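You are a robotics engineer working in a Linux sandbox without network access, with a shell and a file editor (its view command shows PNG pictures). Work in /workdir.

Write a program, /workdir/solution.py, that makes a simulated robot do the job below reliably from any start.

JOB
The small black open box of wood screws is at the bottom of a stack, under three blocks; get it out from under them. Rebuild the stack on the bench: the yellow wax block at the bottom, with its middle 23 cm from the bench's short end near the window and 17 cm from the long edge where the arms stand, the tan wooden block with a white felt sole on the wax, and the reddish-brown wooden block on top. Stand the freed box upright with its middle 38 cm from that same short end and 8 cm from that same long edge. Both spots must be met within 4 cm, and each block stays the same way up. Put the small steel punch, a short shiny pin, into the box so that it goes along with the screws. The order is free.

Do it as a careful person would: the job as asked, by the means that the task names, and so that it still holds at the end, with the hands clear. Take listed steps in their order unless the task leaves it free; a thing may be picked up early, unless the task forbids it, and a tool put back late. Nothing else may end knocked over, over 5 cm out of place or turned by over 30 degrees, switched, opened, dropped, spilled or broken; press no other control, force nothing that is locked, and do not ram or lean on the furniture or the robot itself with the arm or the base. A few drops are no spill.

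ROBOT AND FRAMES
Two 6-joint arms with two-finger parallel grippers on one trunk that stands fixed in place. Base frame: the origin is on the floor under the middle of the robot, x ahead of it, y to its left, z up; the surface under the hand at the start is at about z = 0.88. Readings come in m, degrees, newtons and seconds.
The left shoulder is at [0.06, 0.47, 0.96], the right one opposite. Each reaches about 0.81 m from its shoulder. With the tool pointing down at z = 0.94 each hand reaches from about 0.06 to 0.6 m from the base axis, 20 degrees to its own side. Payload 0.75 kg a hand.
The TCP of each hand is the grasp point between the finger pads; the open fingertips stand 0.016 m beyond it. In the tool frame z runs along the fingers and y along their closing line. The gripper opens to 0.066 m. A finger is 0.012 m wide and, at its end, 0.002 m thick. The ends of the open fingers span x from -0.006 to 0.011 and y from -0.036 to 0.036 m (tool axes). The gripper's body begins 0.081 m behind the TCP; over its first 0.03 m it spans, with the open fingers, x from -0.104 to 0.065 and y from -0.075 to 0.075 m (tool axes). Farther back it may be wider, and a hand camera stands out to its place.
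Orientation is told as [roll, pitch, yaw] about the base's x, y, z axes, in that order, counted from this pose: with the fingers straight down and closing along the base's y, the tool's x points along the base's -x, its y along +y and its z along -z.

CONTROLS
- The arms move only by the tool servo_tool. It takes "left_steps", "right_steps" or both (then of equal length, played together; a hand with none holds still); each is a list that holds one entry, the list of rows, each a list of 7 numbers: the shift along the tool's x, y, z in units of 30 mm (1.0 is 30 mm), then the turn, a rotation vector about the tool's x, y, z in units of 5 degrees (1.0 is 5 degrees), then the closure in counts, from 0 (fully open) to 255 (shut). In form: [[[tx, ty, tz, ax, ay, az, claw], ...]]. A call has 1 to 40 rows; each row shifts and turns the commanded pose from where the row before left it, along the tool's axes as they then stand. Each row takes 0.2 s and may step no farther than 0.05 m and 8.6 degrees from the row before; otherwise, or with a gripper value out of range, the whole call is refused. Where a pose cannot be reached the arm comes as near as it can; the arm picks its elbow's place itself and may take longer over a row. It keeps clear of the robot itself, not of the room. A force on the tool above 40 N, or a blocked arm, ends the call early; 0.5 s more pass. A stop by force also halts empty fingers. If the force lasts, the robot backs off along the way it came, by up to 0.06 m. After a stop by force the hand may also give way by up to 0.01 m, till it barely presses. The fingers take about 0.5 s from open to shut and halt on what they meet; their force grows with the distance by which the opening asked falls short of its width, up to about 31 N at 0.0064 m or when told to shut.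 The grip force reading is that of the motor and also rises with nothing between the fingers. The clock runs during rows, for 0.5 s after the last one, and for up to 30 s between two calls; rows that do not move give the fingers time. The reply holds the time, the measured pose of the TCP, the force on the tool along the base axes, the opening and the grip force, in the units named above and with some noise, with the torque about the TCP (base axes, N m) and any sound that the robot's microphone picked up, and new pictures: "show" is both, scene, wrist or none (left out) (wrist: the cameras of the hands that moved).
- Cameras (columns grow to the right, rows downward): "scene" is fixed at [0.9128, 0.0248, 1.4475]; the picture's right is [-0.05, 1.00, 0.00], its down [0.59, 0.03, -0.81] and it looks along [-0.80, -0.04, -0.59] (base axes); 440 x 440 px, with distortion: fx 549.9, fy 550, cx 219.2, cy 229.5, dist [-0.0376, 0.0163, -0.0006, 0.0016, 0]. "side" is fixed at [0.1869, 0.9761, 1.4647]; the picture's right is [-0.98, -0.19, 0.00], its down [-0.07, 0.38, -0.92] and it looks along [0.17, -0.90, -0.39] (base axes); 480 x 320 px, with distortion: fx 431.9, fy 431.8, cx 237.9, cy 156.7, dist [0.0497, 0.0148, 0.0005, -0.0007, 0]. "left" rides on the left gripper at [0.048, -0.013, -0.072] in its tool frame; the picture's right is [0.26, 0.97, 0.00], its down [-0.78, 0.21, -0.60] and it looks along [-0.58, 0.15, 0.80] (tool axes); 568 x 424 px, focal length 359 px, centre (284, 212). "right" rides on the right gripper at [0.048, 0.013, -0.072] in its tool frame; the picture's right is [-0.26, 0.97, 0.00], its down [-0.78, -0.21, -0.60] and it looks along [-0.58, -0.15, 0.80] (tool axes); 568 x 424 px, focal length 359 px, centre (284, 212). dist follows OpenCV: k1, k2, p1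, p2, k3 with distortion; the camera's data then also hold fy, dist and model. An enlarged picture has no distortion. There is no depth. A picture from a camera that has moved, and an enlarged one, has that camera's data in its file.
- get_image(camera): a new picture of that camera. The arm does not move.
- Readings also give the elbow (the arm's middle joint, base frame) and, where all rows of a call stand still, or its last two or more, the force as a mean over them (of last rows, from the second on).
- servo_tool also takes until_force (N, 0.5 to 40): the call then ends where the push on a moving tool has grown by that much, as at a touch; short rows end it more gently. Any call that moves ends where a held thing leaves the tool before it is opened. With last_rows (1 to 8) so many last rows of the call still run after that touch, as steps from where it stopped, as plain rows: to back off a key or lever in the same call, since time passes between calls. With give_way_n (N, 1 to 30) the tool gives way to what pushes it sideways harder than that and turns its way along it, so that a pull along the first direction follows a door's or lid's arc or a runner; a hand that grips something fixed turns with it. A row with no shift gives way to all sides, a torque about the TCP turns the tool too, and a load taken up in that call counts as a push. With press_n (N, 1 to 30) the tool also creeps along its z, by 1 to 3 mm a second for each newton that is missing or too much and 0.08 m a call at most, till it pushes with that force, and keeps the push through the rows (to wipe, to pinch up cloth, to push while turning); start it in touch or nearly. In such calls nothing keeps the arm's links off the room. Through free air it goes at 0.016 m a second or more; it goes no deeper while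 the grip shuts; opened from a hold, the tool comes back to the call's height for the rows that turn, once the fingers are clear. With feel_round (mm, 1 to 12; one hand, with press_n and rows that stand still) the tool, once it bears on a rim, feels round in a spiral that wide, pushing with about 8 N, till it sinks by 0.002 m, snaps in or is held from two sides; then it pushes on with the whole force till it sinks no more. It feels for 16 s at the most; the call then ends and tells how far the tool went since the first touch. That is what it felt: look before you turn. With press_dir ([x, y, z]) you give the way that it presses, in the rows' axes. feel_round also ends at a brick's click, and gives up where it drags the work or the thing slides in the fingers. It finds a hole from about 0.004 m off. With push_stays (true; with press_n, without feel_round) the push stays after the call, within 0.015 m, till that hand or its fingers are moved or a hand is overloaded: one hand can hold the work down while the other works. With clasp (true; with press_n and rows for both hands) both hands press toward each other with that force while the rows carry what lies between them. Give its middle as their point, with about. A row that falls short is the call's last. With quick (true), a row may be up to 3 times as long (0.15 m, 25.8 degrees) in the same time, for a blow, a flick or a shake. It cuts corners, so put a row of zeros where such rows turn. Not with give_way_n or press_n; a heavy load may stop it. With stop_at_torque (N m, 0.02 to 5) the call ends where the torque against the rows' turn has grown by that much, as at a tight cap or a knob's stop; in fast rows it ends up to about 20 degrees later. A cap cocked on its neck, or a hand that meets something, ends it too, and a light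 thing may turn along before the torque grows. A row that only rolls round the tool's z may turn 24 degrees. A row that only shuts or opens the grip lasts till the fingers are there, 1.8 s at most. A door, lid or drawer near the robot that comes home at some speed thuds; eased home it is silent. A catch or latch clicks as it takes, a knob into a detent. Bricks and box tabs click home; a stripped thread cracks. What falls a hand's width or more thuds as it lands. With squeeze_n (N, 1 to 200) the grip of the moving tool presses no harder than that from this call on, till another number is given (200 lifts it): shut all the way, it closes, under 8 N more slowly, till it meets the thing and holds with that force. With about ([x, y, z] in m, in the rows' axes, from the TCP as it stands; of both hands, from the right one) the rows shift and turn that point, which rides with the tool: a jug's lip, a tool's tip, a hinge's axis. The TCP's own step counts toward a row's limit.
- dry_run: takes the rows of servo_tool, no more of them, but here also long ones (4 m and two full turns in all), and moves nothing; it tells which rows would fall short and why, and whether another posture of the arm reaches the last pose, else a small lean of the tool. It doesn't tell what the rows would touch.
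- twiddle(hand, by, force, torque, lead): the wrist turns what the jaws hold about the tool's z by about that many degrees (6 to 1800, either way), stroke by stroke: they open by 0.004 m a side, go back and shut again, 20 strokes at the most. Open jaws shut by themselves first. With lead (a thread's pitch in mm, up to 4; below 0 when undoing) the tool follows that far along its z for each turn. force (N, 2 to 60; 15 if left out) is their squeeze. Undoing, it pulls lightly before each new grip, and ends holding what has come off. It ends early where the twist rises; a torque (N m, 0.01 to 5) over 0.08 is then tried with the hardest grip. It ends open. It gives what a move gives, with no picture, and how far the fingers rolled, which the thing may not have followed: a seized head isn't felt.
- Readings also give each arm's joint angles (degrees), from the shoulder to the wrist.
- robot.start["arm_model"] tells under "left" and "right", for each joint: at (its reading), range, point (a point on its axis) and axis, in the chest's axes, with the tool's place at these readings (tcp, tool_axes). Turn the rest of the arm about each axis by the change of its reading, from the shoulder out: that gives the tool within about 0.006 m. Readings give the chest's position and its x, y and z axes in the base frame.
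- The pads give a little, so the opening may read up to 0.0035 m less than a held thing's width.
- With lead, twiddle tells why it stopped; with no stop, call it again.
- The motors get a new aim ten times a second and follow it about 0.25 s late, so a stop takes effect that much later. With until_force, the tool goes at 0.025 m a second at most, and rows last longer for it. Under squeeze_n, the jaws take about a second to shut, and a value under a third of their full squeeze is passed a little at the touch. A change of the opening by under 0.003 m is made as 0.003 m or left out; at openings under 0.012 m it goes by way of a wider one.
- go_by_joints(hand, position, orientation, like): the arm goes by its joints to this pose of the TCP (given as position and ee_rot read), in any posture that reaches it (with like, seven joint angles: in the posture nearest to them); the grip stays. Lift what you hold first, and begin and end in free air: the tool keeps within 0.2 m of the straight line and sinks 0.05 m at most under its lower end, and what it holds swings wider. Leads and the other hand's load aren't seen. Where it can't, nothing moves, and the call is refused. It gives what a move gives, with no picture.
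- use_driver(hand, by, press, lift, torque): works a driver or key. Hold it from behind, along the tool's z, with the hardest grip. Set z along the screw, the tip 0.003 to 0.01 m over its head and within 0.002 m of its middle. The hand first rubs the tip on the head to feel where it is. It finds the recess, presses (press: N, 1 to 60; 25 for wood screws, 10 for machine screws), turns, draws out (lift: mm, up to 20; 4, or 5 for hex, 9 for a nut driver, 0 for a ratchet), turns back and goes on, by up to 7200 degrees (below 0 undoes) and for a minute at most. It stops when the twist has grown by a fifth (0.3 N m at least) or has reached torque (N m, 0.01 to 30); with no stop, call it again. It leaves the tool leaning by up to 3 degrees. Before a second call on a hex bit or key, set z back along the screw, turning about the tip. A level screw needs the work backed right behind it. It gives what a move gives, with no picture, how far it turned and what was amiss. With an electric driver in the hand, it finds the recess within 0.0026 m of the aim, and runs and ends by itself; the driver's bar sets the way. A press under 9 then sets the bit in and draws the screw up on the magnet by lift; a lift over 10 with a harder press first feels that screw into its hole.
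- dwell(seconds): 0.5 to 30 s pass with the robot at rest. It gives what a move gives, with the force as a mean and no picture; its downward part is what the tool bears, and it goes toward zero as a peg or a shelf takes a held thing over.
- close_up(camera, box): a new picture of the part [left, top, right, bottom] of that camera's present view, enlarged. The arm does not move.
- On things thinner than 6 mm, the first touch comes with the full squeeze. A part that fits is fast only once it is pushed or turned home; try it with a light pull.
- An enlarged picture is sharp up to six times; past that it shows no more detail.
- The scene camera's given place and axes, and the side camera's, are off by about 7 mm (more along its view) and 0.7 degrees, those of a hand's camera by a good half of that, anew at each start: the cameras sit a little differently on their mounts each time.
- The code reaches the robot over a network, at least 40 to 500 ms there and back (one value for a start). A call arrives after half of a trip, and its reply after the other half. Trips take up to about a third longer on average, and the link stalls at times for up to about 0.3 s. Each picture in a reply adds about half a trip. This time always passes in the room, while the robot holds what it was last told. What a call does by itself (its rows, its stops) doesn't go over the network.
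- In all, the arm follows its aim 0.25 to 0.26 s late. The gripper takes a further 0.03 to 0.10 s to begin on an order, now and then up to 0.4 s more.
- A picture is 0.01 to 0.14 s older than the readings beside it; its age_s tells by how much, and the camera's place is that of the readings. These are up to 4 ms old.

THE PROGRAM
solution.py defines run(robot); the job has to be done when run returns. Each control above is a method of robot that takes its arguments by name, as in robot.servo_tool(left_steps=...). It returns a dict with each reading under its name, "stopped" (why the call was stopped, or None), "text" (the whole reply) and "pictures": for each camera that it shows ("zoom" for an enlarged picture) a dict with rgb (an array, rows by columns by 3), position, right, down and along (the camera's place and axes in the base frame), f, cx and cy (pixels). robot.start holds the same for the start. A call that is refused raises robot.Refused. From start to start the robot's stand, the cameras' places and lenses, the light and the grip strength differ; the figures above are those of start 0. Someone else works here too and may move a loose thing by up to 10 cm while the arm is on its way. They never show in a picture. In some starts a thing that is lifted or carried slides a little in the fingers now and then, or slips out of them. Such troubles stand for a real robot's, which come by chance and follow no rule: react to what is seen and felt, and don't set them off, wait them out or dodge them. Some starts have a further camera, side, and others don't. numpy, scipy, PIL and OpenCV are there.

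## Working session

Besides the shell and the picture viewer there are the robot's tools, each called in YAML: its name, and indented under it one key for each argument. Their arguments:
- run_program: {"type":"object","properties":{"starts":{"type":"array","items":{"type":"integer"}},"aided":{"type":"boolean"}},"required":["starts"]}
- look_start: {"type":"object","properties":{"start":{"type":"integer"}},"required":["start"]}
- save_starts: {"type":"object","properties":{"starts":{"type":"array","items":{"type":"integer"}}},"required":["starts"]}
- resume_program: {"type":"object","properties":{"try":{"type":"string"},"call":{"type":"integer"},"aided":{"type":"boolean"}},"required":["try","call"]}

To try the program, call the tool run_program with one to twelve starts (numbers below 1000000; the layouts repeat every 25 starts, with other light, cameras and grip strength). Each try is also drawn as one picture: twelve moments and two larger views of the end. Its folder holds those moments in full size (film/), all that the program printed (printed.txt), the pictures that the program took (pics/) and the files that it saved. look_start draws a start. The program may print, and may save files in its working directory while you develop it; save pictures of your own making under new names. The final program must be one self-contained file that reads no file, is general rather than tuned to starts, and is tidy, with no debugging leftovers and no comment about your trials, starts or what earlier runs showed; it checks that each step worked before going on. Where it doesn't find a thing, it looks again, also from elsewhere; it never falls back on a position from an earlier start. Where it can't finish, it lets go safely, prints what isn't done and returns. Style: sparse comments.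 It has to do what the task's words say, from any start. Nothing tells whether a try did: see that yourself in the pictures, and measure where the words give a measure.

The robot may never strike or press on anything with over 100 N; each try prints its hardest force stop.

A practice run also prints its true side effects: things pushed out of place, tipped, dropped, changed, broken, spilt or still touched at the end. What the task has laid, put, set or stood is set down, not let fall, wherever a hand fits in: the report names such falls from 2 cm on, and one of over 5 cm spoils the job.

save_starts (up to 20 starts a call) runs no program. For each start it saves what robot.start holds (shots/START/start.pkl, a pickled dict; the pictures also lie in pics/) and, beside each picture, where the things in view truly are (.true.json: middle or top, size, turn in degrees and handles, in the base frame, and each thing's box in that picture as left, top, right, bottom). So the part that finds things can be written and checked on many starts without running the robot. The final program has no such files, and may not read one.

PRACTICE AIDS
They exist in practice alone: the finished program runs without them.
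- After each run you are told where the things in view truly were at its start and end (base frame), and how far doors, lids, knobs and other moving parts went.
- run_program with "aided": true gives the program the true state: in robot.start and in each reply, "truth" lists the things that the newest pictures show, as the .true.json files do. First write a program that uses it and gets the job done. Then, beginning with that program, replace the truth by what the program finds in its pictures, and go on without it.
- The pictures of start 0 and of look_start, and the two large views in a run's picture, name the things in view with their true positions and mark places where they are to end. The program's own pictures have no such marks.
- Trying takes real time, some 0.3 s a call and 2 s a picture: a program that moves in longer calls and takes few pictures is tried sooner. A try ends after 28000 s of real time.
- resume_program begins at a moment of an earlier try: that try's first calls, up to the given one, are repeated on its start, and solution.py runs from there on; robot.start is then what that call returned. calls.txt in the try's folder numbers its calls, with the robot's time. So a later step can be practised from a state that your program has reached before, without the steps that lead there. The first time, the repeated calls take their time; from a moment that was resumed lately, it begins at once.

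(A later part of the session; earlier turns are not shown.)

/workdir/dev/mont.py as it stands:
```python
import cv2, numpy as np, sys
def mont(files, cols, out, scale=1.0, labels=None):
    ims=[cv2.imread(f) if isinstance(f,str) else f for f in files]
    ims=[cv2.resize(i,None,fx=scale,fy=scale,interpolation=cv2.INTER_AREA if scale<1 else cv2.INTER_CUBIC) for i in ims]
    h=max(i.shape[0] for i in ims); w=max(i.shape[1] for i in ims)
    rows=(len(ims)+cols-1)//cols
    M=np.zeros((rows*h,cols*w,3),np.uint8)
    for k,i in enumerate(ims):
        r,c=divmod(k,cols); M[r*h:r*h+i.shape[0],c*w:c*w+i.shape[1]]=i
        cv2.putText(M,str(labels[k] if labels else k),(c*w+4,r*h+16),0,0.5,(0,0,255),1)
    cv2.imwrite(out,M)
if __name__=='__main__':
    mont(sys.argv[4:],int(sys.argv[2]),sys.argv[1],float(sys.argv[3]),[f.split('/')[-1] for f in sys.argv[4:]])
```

View /workdir/dev/o.png

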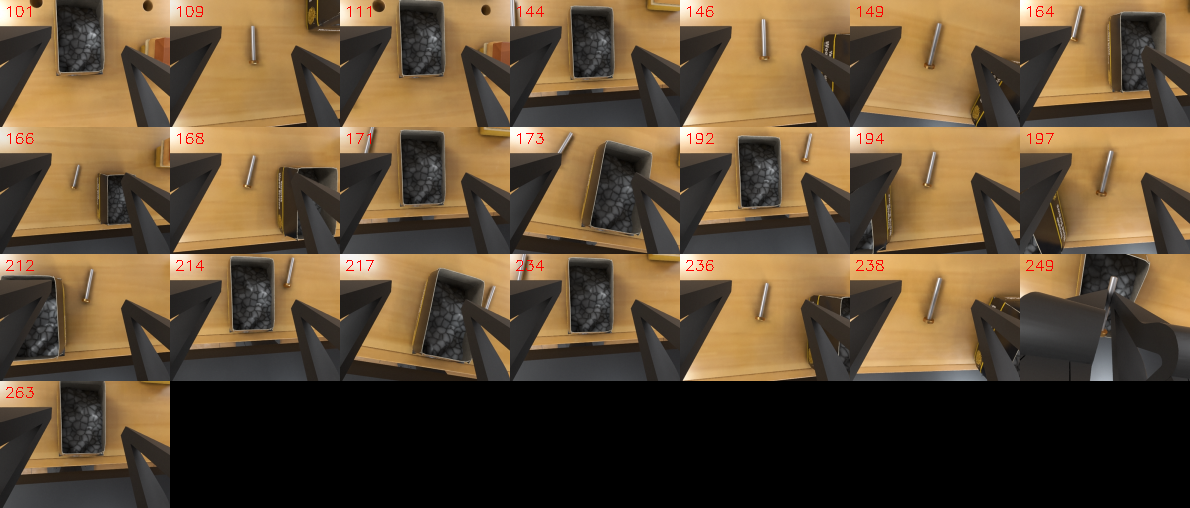

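View /workdir/dev/o2.png

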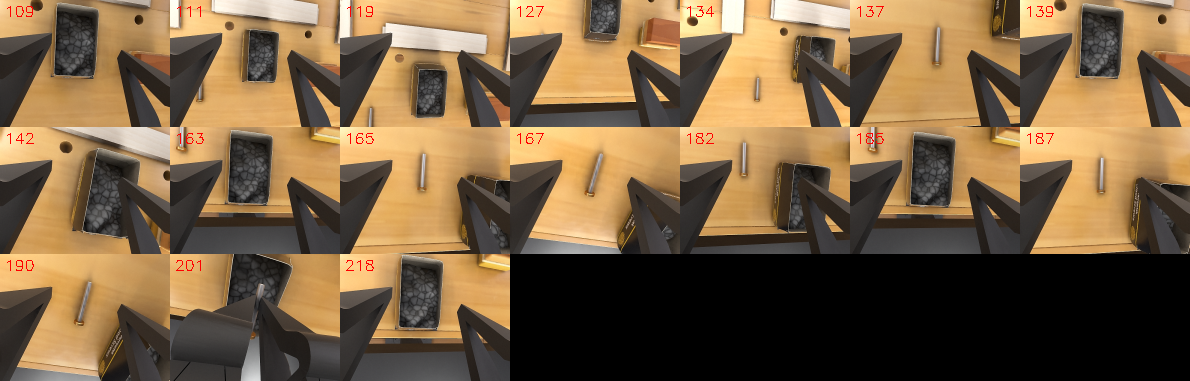

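```bash
cd /workdir; awk '{print $4,$5,$6,$7}' runs/034_start8[89]/calls.txt | sort | uniq -c; python - <<'E'
import glob,cv2,sys,numpy as np
sys.path.insert(0,'dev')
from mont import mont
ims,labs=[],[]
for s in (84,87,91,93):
    fs=sorted(glob.glob(f'runs/034_start{s}/pics/*left.png'))[1:]
    ims+=[cv2.imread(f) for f in fs]+[np.zeros((424,568,3),np.uint8)]*(14-len(fs)); labs+=[f'{s} '+f.split('/')[-1][:3] for f in fs]+['']*(14-len(fs))
mont(ims,7,'/workdir/dev/o.png',0.28,labs)
E
```

```text
     89 get_image   
    327 servo_tool   
```

View /workdir/dev/o.png

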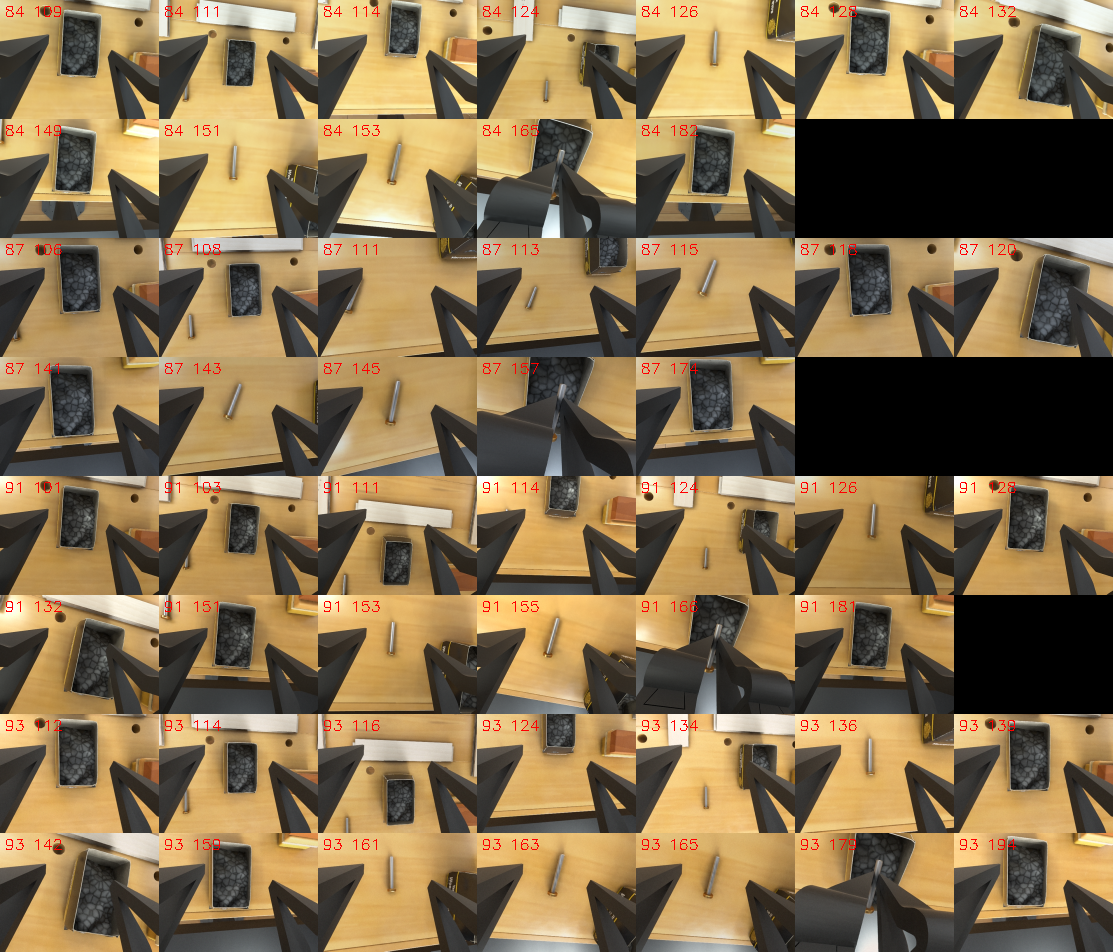

